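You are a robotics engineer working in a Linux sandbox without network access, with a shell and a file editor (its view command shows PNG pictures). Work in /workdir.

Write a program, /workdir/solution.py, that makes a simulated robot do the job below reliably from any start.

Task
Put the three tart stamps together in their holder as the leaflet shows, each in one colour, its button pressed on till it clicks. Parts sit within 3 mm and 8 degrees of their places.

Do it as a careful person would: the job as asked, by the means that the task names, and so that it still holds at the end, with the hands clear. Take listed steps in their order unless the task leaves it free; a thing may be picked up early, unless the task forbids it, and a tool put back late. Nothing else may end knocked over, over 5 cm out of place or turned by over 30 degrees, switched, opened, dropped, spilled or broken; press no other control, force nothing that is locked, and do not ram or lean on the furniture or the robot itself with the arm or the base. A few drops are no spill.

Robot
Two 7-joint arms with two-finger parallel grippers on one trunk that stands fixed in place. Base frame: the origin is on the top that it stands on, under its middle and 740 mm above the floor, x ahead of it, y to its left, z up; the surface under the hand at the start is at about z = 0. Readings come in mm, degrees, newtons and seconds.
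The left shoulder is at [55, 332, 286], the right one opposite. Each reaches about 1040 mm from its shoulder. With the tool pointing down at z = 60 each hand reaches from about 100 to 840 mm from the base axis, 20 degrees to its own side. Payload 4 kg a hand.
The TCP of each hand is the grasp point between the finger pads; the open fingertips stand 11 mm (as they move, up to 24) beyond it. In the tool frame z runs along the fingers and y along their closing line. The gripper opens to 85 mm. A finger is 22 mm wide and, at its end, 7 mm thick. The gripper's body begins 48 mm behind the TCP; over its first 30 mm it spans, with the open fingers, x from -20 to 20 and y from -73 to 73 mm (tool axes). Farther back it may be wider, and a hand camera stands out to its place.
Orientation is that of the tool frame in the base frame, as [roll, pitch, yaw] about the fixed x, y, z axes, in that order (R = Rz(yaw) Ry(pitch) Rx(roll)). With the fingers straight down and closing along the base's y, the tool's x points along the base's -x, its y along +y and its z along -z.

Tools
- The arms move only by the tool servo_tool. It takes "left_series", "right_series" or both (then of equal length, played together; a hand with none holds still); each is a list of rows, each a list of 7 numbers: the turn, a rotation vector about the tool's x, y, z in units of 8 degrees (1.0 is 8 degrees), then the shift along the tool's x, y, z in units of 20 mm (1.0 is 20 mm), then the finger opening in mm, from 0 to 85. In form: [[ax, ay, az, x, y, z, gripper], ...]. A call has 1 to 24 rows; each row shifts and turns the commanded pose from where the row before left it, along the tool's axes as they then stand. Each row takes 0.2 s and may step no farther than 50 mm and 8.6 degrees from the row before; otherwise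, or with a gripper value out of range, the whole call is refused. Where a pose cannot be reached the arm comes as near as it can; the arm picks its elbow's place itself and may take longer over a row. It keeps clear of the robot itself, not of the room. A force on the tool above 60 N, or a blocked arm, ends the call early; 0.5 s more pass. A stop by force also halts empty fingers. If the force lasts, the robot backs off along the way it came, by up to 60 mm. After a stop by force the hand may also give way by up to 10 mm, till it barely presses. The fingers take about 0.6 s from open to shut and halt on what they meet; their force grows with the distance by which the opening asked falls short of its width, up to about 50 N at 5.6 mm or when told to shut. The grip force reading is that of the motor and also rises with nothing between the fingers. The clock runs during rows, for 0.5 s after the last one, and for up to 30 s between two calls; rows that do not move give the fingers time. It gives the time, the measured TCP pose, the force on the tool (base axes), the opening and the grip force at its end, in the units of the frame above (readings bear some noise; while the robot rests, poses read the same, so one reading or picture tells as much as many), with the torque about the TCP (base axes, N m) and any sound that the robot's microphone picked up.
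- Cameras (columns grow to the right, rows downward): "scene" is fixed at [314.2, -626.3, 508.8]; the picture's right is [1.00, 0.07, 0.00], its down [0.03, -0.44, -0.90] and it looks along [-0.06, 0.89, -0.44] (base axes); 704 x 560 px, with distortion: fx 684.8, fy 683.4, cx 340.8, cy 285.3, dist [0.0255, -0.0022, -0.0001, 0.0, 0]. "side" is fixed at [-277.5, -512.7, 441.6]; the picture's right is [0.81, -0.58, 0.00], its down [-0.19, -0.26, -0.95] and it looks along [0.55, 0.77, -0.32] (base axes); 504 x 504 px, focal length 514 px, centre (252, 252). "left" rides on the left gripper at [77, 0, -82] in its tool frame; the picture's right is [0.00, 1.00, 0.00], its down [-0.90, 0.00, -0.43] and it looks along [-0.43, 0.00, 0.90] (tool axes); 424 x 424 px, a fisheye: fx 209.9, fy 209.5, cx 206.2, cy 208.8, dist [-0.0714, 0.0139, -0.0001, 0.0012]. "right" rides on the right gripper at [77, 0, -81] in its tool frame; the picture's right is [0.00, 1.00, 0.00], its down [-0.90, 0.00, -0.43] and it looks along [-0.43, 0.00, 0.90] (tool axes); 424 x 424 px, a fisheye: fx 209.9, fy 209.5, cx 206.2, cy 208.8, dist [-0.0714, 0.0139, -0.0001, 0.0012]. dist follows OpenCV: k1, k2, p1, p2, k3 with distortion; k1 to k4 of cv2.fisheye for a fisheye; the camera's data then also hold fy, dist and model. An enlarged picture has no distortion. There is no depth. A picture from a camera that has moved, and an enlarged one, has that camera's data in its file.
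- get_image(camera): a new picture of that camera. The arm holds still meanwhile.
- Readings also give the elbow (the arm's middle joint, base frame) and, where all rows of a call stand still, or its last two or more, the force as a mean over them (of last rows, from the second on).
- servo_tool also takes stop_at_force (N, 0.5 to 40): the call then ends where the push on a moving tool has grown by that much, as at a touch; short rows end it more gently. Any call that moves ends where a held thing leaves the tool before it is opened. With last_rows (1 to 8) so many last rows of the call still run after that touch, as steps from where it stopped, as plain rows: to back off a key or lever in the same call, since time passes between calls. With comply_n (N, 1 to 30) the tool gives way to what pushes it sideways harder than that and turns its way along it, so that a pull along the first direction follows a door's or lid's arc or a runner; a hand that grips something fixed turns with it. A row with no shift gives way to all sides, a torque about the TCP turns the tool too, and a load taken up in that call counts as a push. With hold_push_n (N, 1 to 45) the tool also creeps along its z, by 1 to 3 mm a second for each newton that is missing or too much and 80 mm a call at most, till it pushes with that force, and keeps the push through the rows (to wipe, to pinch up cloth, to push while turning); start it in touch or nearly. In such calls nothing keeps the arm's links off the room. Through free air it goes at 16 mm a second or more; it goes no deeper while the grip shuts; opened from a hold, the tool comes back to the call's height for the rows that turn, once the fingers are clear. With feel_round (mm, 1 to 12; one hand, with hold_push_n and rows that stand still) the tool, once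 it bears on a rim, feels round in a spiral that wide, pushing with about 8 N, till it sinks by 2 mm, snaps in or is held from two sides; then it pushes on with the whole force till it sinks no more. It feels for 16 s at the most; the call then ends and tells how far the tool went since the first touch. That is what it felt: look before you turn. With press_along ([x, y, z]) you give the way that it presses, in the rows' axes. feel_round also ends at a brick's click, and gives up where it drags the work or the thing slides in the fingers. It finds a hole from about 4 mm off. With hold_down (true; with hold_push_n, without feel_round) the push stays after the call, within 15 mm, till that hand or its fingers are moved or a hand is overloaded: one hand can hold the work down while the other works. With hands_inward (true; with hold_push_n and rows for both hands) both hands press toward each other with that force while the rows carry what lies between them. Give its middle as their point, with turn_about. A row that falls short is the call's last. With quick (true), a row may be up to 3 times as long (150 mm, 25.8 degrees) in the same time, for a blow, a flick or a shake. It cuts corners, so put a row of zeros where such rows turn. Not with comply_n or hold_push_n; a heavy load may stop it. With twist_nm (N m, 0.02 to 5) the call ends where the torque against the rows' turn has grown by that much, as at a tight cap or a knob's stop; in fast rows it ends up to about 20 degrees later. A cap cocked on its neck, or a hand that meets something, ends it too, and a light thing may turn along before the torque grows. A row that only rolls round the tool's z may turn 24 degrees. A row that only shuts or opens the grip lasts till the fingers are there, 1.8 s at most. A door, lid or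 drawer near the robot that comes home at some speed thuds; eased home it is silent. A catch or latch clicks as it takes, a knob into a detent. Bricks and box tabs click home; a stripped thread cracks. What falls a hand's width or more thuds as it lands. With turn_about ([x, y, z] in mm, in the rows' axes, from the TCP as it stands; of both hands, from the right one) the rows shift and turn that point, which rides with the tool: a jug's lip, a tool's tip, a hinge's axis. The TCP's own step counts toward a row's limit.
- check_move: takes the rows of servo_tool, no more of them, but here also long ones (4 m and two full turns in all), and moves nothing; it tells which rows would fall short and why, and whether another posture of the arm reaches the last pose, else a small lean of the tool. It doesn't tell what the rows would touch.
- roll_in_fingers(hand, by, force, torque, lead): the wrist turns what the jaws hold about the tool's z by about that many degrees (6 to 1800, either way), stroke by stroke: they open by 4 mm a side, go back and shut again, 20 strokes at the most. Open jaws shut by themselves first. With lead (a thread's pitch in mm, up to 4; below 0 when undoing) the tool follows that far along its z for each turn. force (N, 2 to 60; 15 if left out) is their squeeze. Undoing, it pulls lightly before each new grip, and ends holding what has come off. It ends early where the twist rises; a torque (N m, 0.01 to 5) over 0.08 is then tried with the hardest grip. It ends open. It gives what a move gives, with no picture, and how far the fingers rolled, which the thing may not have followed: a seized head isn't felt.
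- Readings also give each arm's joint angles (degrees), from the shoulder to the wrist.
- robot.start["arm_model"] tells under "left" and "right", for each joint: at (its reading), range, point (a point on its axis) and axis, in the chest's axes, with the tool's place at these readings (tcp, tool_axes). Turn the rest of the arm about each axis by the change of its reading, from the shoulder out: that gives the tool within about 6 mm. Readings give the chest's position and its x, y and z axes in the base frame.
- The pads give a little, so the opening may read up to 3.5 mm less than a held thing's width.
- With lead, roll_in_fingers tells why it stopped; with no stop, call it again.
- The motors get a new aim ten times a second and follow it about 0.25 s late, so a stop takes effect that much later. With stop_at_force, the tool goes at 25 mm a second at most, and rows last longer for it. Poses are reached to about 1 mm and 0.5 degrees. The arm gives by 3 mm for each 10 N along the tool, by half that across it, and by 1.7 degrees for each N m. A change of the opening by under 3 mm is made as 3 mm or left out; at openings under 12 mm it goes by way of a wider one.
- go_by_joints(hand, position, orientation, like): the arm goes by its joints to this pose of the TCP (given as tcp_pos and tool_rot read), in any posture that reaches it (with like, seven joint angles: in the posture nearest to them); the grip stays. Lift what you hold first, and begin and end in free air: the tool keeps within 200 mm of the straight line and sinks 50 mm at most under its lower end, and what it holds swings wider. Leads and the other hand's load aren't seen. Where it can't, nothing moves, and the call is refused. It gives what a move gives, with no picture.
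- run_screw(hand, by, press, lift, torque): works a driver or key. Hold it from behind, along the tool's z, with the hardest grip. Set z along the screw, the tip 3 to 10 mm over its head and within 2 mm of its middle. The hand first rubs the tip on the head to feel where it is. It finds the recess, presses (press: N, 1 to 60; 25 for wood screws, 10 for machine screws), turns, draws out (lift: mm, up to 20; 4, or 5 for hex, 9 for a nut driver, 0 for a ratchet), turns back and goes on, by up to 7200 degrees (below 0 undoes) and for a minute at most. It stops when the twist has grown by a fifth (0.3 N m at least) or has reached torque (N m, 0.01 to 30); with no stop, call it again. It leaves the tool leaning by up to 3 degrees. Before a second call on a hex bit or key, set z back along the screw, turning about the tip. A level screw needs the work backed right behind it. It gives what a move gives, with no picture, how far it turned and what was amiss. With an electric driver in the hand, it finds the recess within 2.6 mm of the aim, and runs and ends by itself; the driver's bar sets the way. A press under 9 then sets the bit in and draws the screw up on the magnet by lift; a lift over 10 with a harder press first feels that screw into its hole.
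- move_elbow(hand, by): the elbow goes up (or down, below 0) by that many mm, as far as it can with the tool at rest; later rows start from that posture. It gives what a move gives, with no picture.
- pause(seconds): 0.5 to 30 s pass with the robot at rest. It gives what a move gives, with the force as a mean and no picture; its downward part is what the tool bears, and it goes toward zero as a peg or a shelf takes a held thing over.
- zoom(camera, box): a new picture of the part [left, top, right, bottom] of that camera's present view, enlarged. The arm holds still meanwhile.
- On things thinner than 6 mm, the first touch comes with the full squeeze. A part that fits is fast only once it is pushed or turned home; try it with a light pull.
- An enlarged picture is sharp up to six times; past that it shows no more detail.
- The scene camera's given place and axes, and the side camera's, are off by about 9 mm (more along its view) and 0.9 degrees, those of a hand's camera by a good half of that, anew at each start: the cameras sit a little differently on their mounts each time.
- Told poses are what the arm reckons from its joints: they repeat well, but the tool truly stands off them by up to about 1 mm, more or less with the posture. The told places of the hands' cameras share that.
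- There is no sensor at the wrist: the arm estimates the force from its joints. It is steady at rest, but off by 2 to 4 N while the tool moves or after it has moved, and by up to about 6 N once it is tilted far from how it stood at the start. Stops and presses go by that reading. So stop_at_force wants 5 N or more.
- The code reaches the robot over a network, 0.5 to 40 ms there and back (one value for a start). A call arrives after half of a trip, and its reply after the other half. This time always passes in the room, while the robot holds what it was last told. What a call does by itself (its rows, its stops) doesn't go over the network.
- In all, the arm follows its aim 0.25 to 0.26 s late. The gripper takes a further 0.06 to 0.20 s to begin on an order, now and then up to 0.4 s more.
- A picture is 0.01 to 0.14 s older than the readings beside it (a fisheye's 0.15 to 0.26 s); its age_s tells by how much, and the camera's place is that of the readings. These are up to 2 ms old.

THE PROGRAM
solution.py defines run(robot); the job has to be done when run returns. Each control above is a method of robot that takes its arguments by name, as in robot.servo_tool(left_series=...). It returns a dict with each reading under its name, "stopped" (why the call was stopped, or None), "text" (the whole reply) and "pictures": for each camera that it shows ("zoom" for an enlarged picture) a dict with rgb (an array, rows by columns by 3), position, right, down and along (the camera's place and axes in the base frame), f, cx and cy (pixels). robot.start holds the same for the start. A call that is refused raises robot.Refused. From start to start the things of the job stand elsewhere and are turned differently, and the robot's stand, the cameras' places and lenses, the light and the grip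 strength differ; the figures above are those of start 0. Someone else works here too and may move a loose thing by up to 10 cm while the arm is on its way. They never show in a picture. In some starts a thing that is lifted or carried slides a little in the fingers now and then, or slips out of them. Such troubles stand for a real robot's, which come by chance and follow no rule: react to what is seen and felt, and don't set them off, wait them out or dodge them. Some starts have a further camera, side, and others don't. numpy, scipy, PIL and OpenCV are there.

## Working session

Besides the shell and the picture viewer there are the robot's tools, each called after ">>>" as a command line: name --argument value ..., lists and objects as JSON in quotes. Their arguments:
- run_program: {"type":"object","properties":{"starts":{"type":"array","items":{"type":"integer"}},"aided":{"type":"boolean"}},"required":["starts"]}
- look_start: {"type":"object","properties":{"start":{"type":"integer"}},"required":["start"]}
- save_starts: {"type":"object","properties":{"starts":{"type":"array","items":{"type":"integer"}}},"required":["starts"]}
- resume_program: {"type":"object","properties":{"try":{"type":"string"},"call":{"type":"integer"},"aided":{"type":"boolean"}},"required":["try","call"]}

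Start 0 reads:
time: 0.0
left_tcp_pos: [218.1, 306.6, 320.8]
left_tool_rot: [-180.0, 0.0, -180.0]
left_contact_force: [0.0, 0.0, 0.0]
left_wrist_torque: [0.0, 0.0, 0.0]
left_width: 85.1
left_gripper_force: 0.0
left_joint angles: [-72.0, -34.6, -35.2, 119.0, -19.1, 90.4, -138.3]
left_elbow: [-20.8, 101.8, 629.7]
right_tcp_pos: [374.4, 30.9, 313.1]
right_tool_rot: [179.9, -0.1, -180.0]
right_contact_force: [0.0, 0.0, 0.0]
right_wrist_torque: [0.0, 0.0, 0.0]
right_width: 85.1
right_gripper_force: 0.0
right_joint angles: [48.8, 23.6, 0.1, 75.4, -0.1, 81.0, 131.3]
right_elbow: [175.1, -206.8, 670.7]
chest position: [0.1, 0.0, 285.9]
chest axes: [[1.0, -0.0002, 0.0], [0.0002, 1.0, 0.0], [0.0, 0.0, 1.0]]
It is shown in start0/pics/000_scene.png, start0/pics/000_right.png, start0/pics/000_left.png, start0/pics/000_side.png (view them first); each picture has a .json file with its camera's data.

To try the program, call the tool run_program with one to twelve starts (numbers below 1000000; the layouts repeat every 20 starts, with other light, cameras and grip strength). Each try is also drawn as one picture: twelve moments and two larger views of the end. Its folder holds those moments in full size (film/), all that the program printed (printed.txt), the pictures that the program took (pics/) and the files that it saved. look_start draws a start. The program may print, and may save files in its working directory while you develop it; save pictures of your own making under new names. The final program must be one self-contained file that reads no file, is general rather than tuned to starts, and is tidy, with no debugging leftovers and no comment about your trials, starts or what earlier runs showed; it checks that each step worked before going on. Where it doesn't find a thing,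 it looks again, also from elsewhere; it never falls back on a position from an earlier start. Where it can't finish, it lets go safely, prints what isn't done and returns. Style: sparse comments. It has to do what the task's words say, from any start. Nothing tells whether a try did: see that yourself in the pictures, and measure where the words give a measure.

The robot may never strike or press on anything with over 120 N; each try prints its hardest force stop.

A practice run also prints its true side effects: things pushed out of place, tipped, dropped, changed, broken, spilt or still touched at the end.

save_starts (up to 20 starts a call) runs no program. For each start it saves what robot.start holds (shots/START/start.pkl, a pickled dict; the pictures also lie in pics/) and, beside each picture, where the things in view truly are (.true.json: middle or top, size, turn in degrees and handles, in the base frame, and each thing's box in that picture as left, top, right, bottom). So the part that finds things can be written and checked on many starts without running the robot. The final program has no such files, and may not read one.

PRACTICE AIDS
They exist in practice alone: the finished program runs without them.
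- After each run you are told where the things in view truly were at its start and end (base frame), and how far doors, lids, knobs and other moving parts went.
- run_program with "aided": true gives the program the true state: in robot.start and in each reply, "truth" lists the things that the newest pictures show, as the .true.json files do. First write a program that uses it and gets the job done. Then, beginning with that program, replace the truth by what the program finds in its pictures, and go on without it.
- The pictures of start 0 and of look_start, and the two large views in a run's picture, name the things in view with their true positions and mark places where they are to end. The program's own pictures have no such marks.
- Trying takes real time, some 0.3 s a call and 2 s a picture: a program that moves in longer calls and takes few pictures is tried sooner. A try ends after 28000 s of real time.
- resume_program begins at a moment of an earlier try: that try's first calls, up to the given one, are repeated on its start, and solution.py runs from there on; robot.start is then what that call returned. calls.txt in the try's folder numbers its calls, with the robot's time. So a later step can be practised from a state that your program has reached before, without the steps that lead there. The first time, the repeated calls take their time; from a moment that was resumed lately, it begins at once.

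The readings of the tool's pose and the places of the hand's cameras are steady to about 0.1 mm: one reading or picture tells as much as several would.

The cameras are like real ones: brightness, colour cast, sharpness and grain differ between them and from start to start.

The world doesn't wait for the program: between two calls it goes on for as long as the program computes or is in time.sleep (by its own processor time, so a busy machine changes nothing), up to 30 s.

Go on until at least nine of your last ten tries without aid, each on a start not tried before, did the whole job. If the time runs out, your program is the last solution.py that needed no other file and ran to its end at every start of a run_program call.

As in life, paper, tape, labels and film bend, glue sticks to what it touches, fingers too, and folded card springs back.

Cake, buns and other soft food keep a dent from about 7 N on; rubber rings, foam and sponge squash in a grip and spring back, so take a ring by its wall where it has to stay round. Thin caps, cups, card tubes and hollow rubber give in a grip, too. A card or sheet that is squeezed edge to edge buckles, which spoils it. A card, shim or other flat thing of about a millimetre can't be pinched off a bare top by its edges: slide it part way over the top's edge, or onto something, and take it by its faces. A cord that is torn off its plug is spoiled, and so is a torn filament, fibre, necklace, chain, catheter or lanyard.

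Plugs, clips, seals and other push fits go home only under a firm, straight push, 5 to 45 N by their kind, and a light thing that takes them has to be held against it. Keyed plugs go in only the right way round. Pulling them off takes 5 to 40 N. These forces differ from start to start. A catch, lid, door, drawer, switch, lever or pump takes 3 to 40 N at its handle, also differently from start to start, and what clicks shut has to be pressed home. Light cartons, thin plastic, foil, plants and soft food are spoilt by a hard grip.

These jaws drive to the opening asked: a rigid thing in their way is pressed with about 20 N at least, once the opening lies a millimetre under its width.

```bash
cd /workdir; ls -laR . | head -50; cat start0/pics/*.json
```

```text
.:
total 16
drwxr-xr-x  4 agent agent 4096 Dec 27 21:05 .
drwxr-xr-x 22 root  root  4096 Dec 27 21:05 ..
drwxr-xr-x  2 agent agent 4096 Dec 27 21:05 pics
drwxr-xr-x  3 agent agent 4096 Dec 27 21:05 start0

./pics:
total 8
drwxr-xr-x 2 agent agent 4096 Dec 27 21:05 .
drwxr-xr-x 4 agent agent 4096 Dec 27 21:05 ..

./start0:
total 12
drwxr-xr-x 3 agent agent 4096 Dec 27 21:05 .
drwxr-xr-x 4 agent agent 4096 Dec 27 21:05 ..
drwxr-xr-x 2 agent agent 4096 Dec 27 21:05 pics

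./start0/pics:
total 1476
drwxr-xr-x 2 agent agent   4096 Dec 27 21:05 .
drwxr-xr-x 3 agent agent   4096 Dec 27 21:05 ..
-rw-r--r-- 1 agent agent    269 Jan  1  1970 000_left.json
-rw-r--r-- 1 agent agent 250323 Jan  1  1970 000_left.png
-rw-r--r-- 1 agent agent    267 Jan  1  1970 000_right.json
-rw-r--r-- 1 agent agent 304542 Jan  1  1970 000_right.png
-rw-r--r-- 1 agent agent    269 Jan  1  1970 000_scene.json
-rw-r--r-- 1 agent agent 501794 Jan  1  1970 000_scene.png
-rw-r--r-- 1 agent agent    195 Jan  1  1970 000_side.json
-rw-r--r-- 1 agent agent 418964 Jan  1  1970 000_side.png
{"position": [141.6, 306.2, 403.9], "right": [0.0002, 1.0, 0.0003], "down": [0.9025, -0.0003, 0.4307], "along": [0.4307, 0.0002, -0.9025], "f": 209.9, "cx": 206.2, "cy": 208.8, "fy": 209.5, "dist": [-0.0714, 0.0139, -0.0001, 0.0012], "model": "fisheye", "age_s": 0.213}{"position": [297.4, 30.9, 394.2], "right": [0.0006, 1.0, 0.002], "down": [0.9029, -0.0014, 0.4296], "along": [0.4296, 0.0015, -0.9029], "f": 209.9, "cx": 206.2, "cy": 208.8, "fy": 209.5, "dist": [-0.0714, 0.0139, -0.0001, 0.0012], "model": "fisheye", "age_s": 0.153}{"position": [314.2, -626.3, 508.8], "right": [0.9978, 0.0659, 0.0], "down": [0.0293, -0.4437, -0.8957], "along": [-0.059, 0.8937, -0.4447], "f": 684.8, "cx": 340.8, "cy": 285.3, "fy": 683.4, "dist": [0.0255, -0.0022, -0.0001, 0.0, 0], "model": "radial", "age_s": 0.03}{"position": [-277.5, -512.7, 441.6], "right": [0.8113, -0.5846, 0.0], "down": [-0.1888, -0.262, -0.9464], "along": [0.5533, 0.7678, -0.323], "f": 514.3, "cx": 252.0, "cy": 252.0, "age_s": 0.046}
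```

View /workdir/start0/pics/000_scene.png

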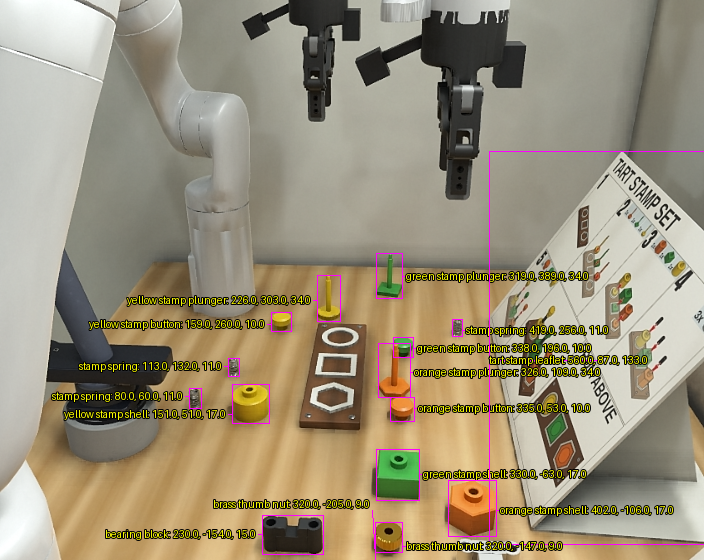

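View /workdir/start0/pics/000_right.png

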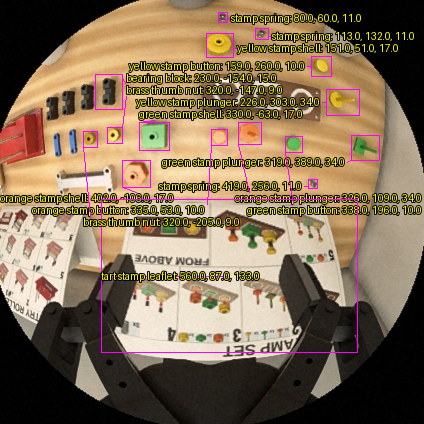

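View /workdir/start0/pics/000_left.png

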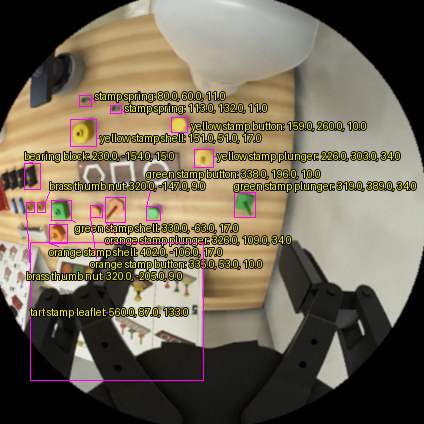

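View /workdir/start0/pics/000_side.png

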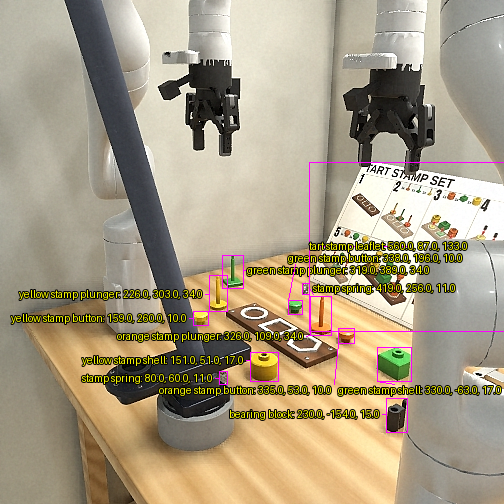

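>>> save_starts --starts '[0,1,2,3,4,5,6,7,8,9,10,11,12,13,14,15,16,17,18,19]'

```text
shots/0: start.pkl, pics/000_scene.true.json, pics/000_right.true.json, pics/000_left.true.json, pics/000_side.true.json
shots/1: start.pkl, pics/000_scene.true.json, pics/000_right.true.json, pics/000_left.true.json, pics/000_side.true.json
shots/2: start.pkl, pics/000_scene.true.json, pics/000_right.true.json, pics/000_left.true.json, pics/000_side.true.json
shots/3: start.pkl, pics/000_scene.true.json, pics/000_right.true.json, pics/000_left.true.json, pics/000_side.true.json
shots/4: start.pkl, pics/000_scene.true.json, pics/000_right.true.json, pics/000_left.true.json, pics/000_side.true.json
shots/5: start.pkl, pics/000_scene.true.json, pics/000_right.true.json, pics/000_left.true.json, pics/000_side.true.json
shots/6: start.pkl, pics/000_scene.true.json, pics/000_right.true.json, pics/000_left.true.json, pics/000_side.true.json
shots/7: start.pkl, pics/000_scene.true.json, pics/000_right.true.json, pics/000_left.true.json, pics/000_side.true.json
shots/8: start.pkl, pics/000_scene.true.json, pics/000_right.true.json, pics/000_left.true.json, pics/000_side.true.json
shots/9: start.pkl, pics/000_scene.true.json, pics/000_right.true.json, pics/000_left.true.json, pics/000_side.true.json
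shots/10: start.pkl, pics/000_scene.true.json, pics/000_right.true.json, pics/000_left.true.json, pics/000_side.true.json
shots/11: start.pkl, pics/000_scene.true.json, pics/000_right.true.json, pics/000_left.true.json, pics/000_side.true.json
shots/12: start.pkl, pics/000_scene.true.json, pics/000_right.true.json, pics/000_left.true.json, pics/000_side.true.json
shots/13: start.pkl, pics/000_scene.true.json, pics/000_right.true.json, pics/000_left.true.json, pics/000_side.true.json
shots/14: start.pkl, pics/000_scene.true.json, pics/000_right.true.json, pics/000_left.true.json, pics/000_side.true.json
shots/15: start.pkl, pics/000_scene.true.json, pics/000_right.true.json, pics/000_left.true.json, pics/000_side.true.json
shots/16: start.pkl, pics/000_scene.true.json, pics/000_right.true.json, pics/000_left.true.json, pics/000_side.true.json
shots/17: start.pkl, pics/000_scene.true.json, pics/000_right.true.json, pics/000_left.true.json, pics/000_side.true.json
shots/18: start.pkl, pics/000_scene.true.json, pics/000_right.true.json, pics/000_left.true.json, pics/000_side.true.json
shots/19: start.pkl, pics/000_scene.true.json, pics/000_right.true.json, pics/000_left.true.json, pics/000_side.true.json
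```

```bash
cd /workdir; ls -R shots | head -40; nproc; free -g; python3 -c "import cv2,scipy,numpy;print(cv2.__version__,scipy.__version__,numpy.__version__)"; python3 --version; pip list 2>/dev/null
```

```text
shots:
0
1
10
11
12
13
14
15
16
17
18
19
2
3
4
5
6
7
8
9

shots/0:
pics
start.pkl

shots/0/pics:
000_left.json
000_left.png
000_left.true.json
000_right.json
000_right.png
000_right.true.json
000_scene.json
000_scene.png
000_scene.true.json
000_side.json
000_side.png
000_side.true.json

2
               total        used        free      shared  buff/cache   available
Mem:               3           0           3           0           0           3
Swap:              0           0           0
4.12.0 1.16.1 2.3.5
Python 3.13.15
```

```bash
cd /workdir; cat shots/0/pics/000_scene.true.json; echo; cat shots/0/pics/000_right.true.json; python3 -c "
import pickle
d=pickle.load(open('shots/0/start.pkl','rb'))
for k,v in d.items():
    if k=='pictures':
        for c,p in v.items(): print(c,{a:(b if a!='rgb' else b.shape) for a,b in p.items()})
    else: print(k,v)
"
```

```text
{"time_s": 0.0, "things": [{"name": "yellow stamp plunger", "centre": [226.0, 303.0, 34.0], "size": [35.0, 35.0, 69.0], "yaw": -106.0, "tilt": 0, "foot_top_z": [0.0, 69.0], "box": [317, 275, 340, 321]}, {"name": "yellow stamp shell", "centre": [151.0, 51.0, 17.0], "size": [42.0, 42.0, 34.0], "yaw": 164.0, "tilt": 0, "foot_top_z": [0.0, 34.0], "box": [232, 384, 269, 423]}, {"name": "stamp spring", "centre": [419.0, 256.0, 11.0], "size": [14.0, 14.0, 22.0], "yaw": 87.0, "tilt": 0, "foot_top_z": [0.0, 22.0], "box": [452, 319, 462, 336]}, {"name": "green stamp plunger", "centre": [319.0, 389.0, 34.0], "size": [36.0, 36.0, 69.0], "yaw": 167.0, "tilt": 0, "foot_top_z": [0.0, 69.0], "box": [376, 253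, 402, 298]}, {"name": "green stamp shell", "centre": [330.0, -63.0, 17.0], "size": [43.0, 43.0, 34.0], "yaw": -92.0, "tilt": 0, "foot_top_z": [0.0, 34.0], "box": [376, 449, 419, 500]}, {"name": "stamp spring", "centre": [80.0, 60.0, 11.0], "size": [14.0, 14.0, 22.0], "yaw": 15.0, "tilt": 0, "foot_top_z": [0.0, 22.0], "box": [189, 388, 201, 408]}, {"name": "orange stamp plunger", "centre": [326.0, 109.0, 34.0], "size": [42.0, 36.0, 69.0], "yaw": 176.0, "tilt": 0, "foot_top_z": [0.0, 69.0], "box": [378, 343, 410, 397]}, {"name": "orange stamp shell", "centre": [402.0, -106.0, 17.0], "size": [50.0, 43.0, 34.0], "yaw": -37.0, "tilt": 0, "foot_top_z": [0.0, 34.0], "box": [448, 480, 496, 536]}, {"name": "stamp spring", "centre": [113.0, 132.0, 11.0], "size": [14.0, 14.0, 22.0], "yaw": -28.0, "tilt": 0, "foot_top_z": [0.0, 22.0], "box": [228, 358, 239, 376]}, {"name": "yellow stamp button", "centre": [159.0, 260.0, 10.0], "size": [27.0, 27.0, 20.0], "yaw": 113.0, "tilt": 0, "foot_top_z": [0.0, 21.0], "box": [271, 312, 291, 331]}, {"name": "green stamp button", "centre": [338.0, 196.0, 10.0], "size": [27.0, 27.0, 20.0], "yaw": -6.0, "tilt": 0, "foot_top_z": [0.0, 21.0], "box": [393, 337, 413, 357]}, {"name": "orange stamp button", "centre": [335.0, 53.0, 10.0], "size": [27.0, 27.0, 20.0], "yaw": 125.0, "tilt": 0, "foot_top_z": [0.0, 21.0], "box": [390, 397, 414, 421]}, {"name": "tart stamp leaflet", "centre": [560.0, 87.0, 133.0], "size": [420.0, 193.0, 265.0], "yaw": -92.0, "tilt": 0, "foot_top_z": [0.0, 265.0], "box": [489, 151, 708, 544]}, {"name": "brass thumb nut", "centre": [320.0, -147.0, 9.0], "size": [26.0, 26.0, 18.0], "yaw": -90.0, "tilt": 0, "foot_top_z": [0.0, 18.0], "box": [375, 522, 402, 552]}, {"name": "bearing block", "centre": [230.0, -154.0, 15.0], "size": [15.0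, 55.0, 30.0], "yaw": -90.0, "tilt": 0, "foot_top_z": [0.0, 30.0], "box": [262, 515, 323, 554]}, {"name": "brass thumb nut", "centre": [320.0, -205.0, 9.0], "size": [26.0, 26.0, 18.0], "yaw": -90.0, "tilt": 0, "foot_top_z": [0.0, 18.0], "box": [376, 572, 400, 577]}]}
{"time_s": 0.0, "things": [{"name": "yellow stamp plunger", "centre": [226.0, 303.0, 34.0], "size": [35.0, 35.0, 69.0], "yaw": -106.0, "tilt": 0, "foot_top_z": [0.0, 69.0], "box": [326, 89, 359, 115]}, {"name": "yellow stamp shell", "centre": [151.0, 51.0, 17.0], "size": [42.0, 42.0, 34.0], "yaw": 164.0, "tilt": 0, "foot_top_z": [0.0, 34.0], "box": [206, 33, 233, 57]}, {"name": "stamp spring", "centre": [419.0, 256.0, 11.0], "size": [14.0, 14.0, 22.0], "yaw": 87.0, "tilt": 0, "foot_top_z": [0.0, 22.0], "box": [308, 179, 317, 188]}, {"name": "green stamp plunger", "centre": [319.0, 389.0, 34.0], "size": [36.0, 36.0, 69.0], "yaw": 167.0, "tilt": 0, "foot_top_z": [0.0, 69.0], "box": [351, 135, 379, 160]}, {"name": "green stamp shell", "centre": [330.0, -63.0, 17.0], "size": [43.0, 43.0, 34.0], "yaw": -92.0, "tilt": 0, "foot_top_z": [0.0, 34.0], "box": [139, 122, 169, 150]}, {"name": "stamp spring", "centre": [80.0, 60.0, 11.0], "size": [14.0, 14.0, 22.0], "yaw": 15.0, "tilt": 0, "foot_top_z": [0.0, 22.0], "box": [218, 12, 227, 22]}, {"name": "orange stamp plunger", "centre": [326.0, 109.0, 34.0], "size": [42.0, 36.0, 69.0], "yaw": 176.0, "tilt": 0, "foot_top_z": [0.0, 69.0], "box": [238, 122, 261, 144]}, {"name": "orange stamp shell", "centre": [402.0, -106.0, 17.0], "size": [50.0, 43.0, 34.0], "yaw": -37.0, "tilt": 0, "foot_top_z": [0.0, 34.0], "box": [122, 160, 150, 187]}, {"name": "stamp spring", "centre": [113.0, 132.0, 11.0], "size": [14.0, 14.0, 22.0], "yaw": -28.0, "tilt": 0, "foot_top_z": [0.0, 22.0], "box":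 [255, 28, 268, 39]}, {"name": "yellow stamp button", "centre": [159.0, 260.0, 10.0], "size": [27.0, 27.0, 20.0], "yaw": 113.0, "tilt": 0, "foot_top_z": [0.0, 21.0], "box": [311, 56, 331, 76]}, {"name": "green stamp button", "centre": [338.0, 196.0, 10.0], "size": [27.0, 27.0, 20.0], "yaw": -6.0, "tilt": 0, "foot_top_z": [0.0, 21.0], "box": [285, 136, 302, 152]}, {"name": "orange stamp button", "centre": [335.0, 53.0, 10.0], "size": [27.0, 27.0, 20.0], "yaw": 125.0, "tilt": 0, "foot_top_z": [0.0, 21.0], "box": [211, 129, 227, 145]}, {"name": "tart stamp leaflet", "centre": [560.0, 87.0, 133.0], "size": [420.0, 193.0, 265.0], "yaw": -92.0, "tilt": 0, "foot_top_z": [0.0, 265.0], "box": [101, 199, 357, 352]}, {"name": "brass thumb nut", "centre": [320.0, -147.0, 9.0], "size": [26.0, 26.0, 18.0], "yaw": -90.0, "tilt": 0, "foot_top_z": [0.0, 18.0], "box": [107, 127, 122, 143]}, {"name": "bearing block", "centre": [230.0, -154.0, 15.0], "size": [15.0, 55.0, 30.0], "yaw": -90.0, "tilt": 0, "foot_top_z": [0.0, 30.0], "box": [95, 74, 122, 109]}, {"name": "brass thumb nut", "centre": [320.0, -205.0, 9.0], "size": [26.0, 26.0, 18.0], "yaw": -90.0, "tilt": 0, "foot_top_z": [0.0, 18.0], "box": [83, 131, 97, 147]}]}stopped None
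text time: 0.0
left_tcp_pos: [218.1, 306.6, 320.8]
left_tool_rot: [-180.0, 0.0, -180.0]
left_contact_force: [0.0, 0.0, 0.0]
left_wrist_torque: [0.0, 0.0, 0.0]
left_width: 85.1
left_gripper_force: 0.0
left_joint angles: [-72.0, -34.6, -35.2, 119.0, -19.1, 90.4, -138.3]
left_elbow: [-20.8, 101.8, 629.7]
right_tcp_pos: [374.4, 30.9, 313.1]
right_tool_rot: [179.9, -0.1, -180.0]
right_contact_force: [0.0, 0.0, 0.0]
right_wrist_torque: [0.0, 0.0, 0.0]
right_width: 85.1
right_gripper_force: 0.0
right_joint angles: [48.8, 23.6, 0.1, 75.4, -0.1, 81.0, 131.3]
right_elbow: [175.1, -206.8, 670.7]
chest position: [0.1, 0.0, 285.9]
chest axes: [[1.0, -0.0002, 0.0], [0.0002, 1.0, 0.0], [0.0, 0.0, 1.0]]
time 0.0
left_tcp_pos [218.1, 306.6, 320.8]
left_tool_rot [-180.0, 0.0, -180.0]
left_contact_force [0.0, 0.0, 0.0]
left_wrist_torque [0.0, 0.0, 0.0]
left_width 85.1
left_gripper_force 0.0
left_joint angles [-72.0, -34.6, -35.2, 119.0, -19.1, 90.4, -138.3]
left_elbow [-20.8, 101.8, 629.7]
right_tcp_pos [374.4, 30.9, 313.1]
right_tool_rot [179.9, -0.1, -180.0]
right_contact_force [0.0, 0.0, 0.0]
right_wrist_torque [0.0, 0.0, 0.0]
right_width 85.1
right_gripper_force 0.0
right_joint angles [48.8, 23.6, 0.1, 75.4, -0.1, 81.0, 131.3]
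right_elbow [175.1, -206.8, 670.7]
chest position [0.1, 0.0, 285.9]
chest axes [[1.0, -0.0002, 0.0], [0.0002, 1.0, 0.0], [0.0, 0.0, 1.0]]
scene {'position': array([ 314.2, -626.3,  508.8]), 'right': array([0.9978, 0.0659, 0.    ]), 'down': array([ 0.0293, -0.4437, -0.8957]), 'along': array([-0.059 ,  0.8937, -0.4447]), 'f': 684.8, 'cx': 340.8, 'cy': 285.3, 'fy': 683.4, 'dist': array([ 0.0255, -0.0022, -0.0001,  0.    ,  0.    ]), 'model': 'radial', 'age_s': 0.03, 'rgb': (560, 704, 3)}
right {'position': array([297.4,  30.9, 394.2]), 'right': array([6.e-04, 1.e+00, 2.e-03]), 'down': array([ 0.9029, -0.0014,  0.4296]), 'along': array([ 0.4296,  0.0015, -0.9029]), 'f': 209.9, 'cx': 206.2, 'cy': 208.8, 'fy': 209.5, 'dist': array([-0.0714,  0.0139, -0.0001,  0.0012]), 'model': 'fisheye', 'age_s': 0.153, 'rgb': (424, 424, 3)}
left {'position': array([141.6, 306.2, 403.9]), 'right': array([2.e-04, 1.e+00, 3.e-04]), 'down': array([ 9.025e-01, -3.000e-04,  4.307e-01]), 'along': array([ 4.307e-01,  2.000e-04, -9.025e-01]), 'f': 209.9, 'cx': 206.2, 'cy': 208.8, 'fy': 209.5, 'dist': array([-0.0714,  0.0139, -0.0001,  0.0012]), 'model': 'fisheye', 'age_s': 0.213, 'rgb': (424, 424, 3)}
side {'position': array([-277.5, -512.7,  441.6]), 'right': array([ 0.8113, -0.5846,  0.    ]), 'down': array([-0.1888, -0.262 , -0.9464]), 'along': array([ 0.5533,  0.7678, -0.323 ]), 'f': 514.3, 'cx': 252.0, 'cy': 252.0, 'age_s': 0.046, 'rgb': (504, 504, 3)}
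arm_model {'left': {'at': [-72.01, -34.55, -35.19, 118.99, -19.08, 90.38, -138.25], 'range': [[-175.0, 175.0], [-126.0, 126.0], [-175.0, 175.0], [2.0, 145.0], [-175.0, 175.0], [-117.0, 117.0], [-175.0, 175.0]], 'point': [[60.0, 330.0, -128.3], [54.9, 331.7, 0.0], [12.0, 220.1, 173.3], [-20.9, 102.2, 344.5], [138.7, 236.4, 343.7], [217.8, 306.8, 344.4], [217.9, 306.7, 176.9]], 'axis': [[0.0, 0.0, -1.0], [-0.9511, 0.3089, 0.0], [-0.1752, -0.5395, 0.8236], [-0.6307, 0.7038, 0.3269], [0.7462, 0.6657, 0.0063], [-0.6657, 0.7462, 0.0], [-0.0002, -0.0002, -1.0]], 'slides': [False, False, False, False, False, False, False], 'tcp': [217.9, 306.6, 34.9], 'tool_axes': [[-1.0, 0.0001, 0.0002], [0.0001, 1.0, -0.0002], [-0.0002, -0.0002, -1.0]]}, 'right': {'at': [48.78, 23.57, 0.07, 75.38, -0.15, 81.05, 131.31], 'range': [[-175.0, 175.0], [-126.0, 126.0], [-175.0, 175.0], [2.0, 145.0], [-175.0, 175.0], [-117.0, 117.0], [-175.0, 175.0]], 'point': [[60.0, -330.0, -128.3], [64.0, -333.5, 0.0], [124.3, -274.5, 192.9], [174.9, -207.0, 385.7], [306.0, -48.1, 353.3], [374.9, 30.7, 336.8], [374.5, 31.0, 169.3]], 'axis': [[0.0, 0.0, 1.0], [-0.7522, 0.659, 0.0], [-0.2635, -0.3008, -0.9166], [-0.7514, 0.6599, -0.0005], [-0.6519, -0.7422, 0.1556], [-0.7511, 0.6602, 0.002], [0.0015, -0.0013, 1.0]], 'slides': [False, False, False, False, False, False, False], 'tcp': [374.3, 31.2, 27.3], 'tool_axes': [[-1.0, 0.0001, 0.0015], [0.0001, 1.0, 0.0013], [-0.0015, 0.0013, -1.0]]}}
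```

```bash
cd /workdir; mkdir -p tmp; python3 -c "
import cv2,numpy as np
for g in range(0,20,6):
    ims=[cv2.imread(f'shots/{i}/pics/000_scene.png') for i in range(g,min(g+6,20))]
    ims=[cv2.resize(i,(704,560)) for i in ims]
    while len(ims)<6: ims.append(ims[0]*0)
    cv2.imwrite(f'tmp/sc{g}.png',np.vstack([np.hstack(ims[:3]),np.hstack(ims[3:])]))
"
```

```text
(no output)
```

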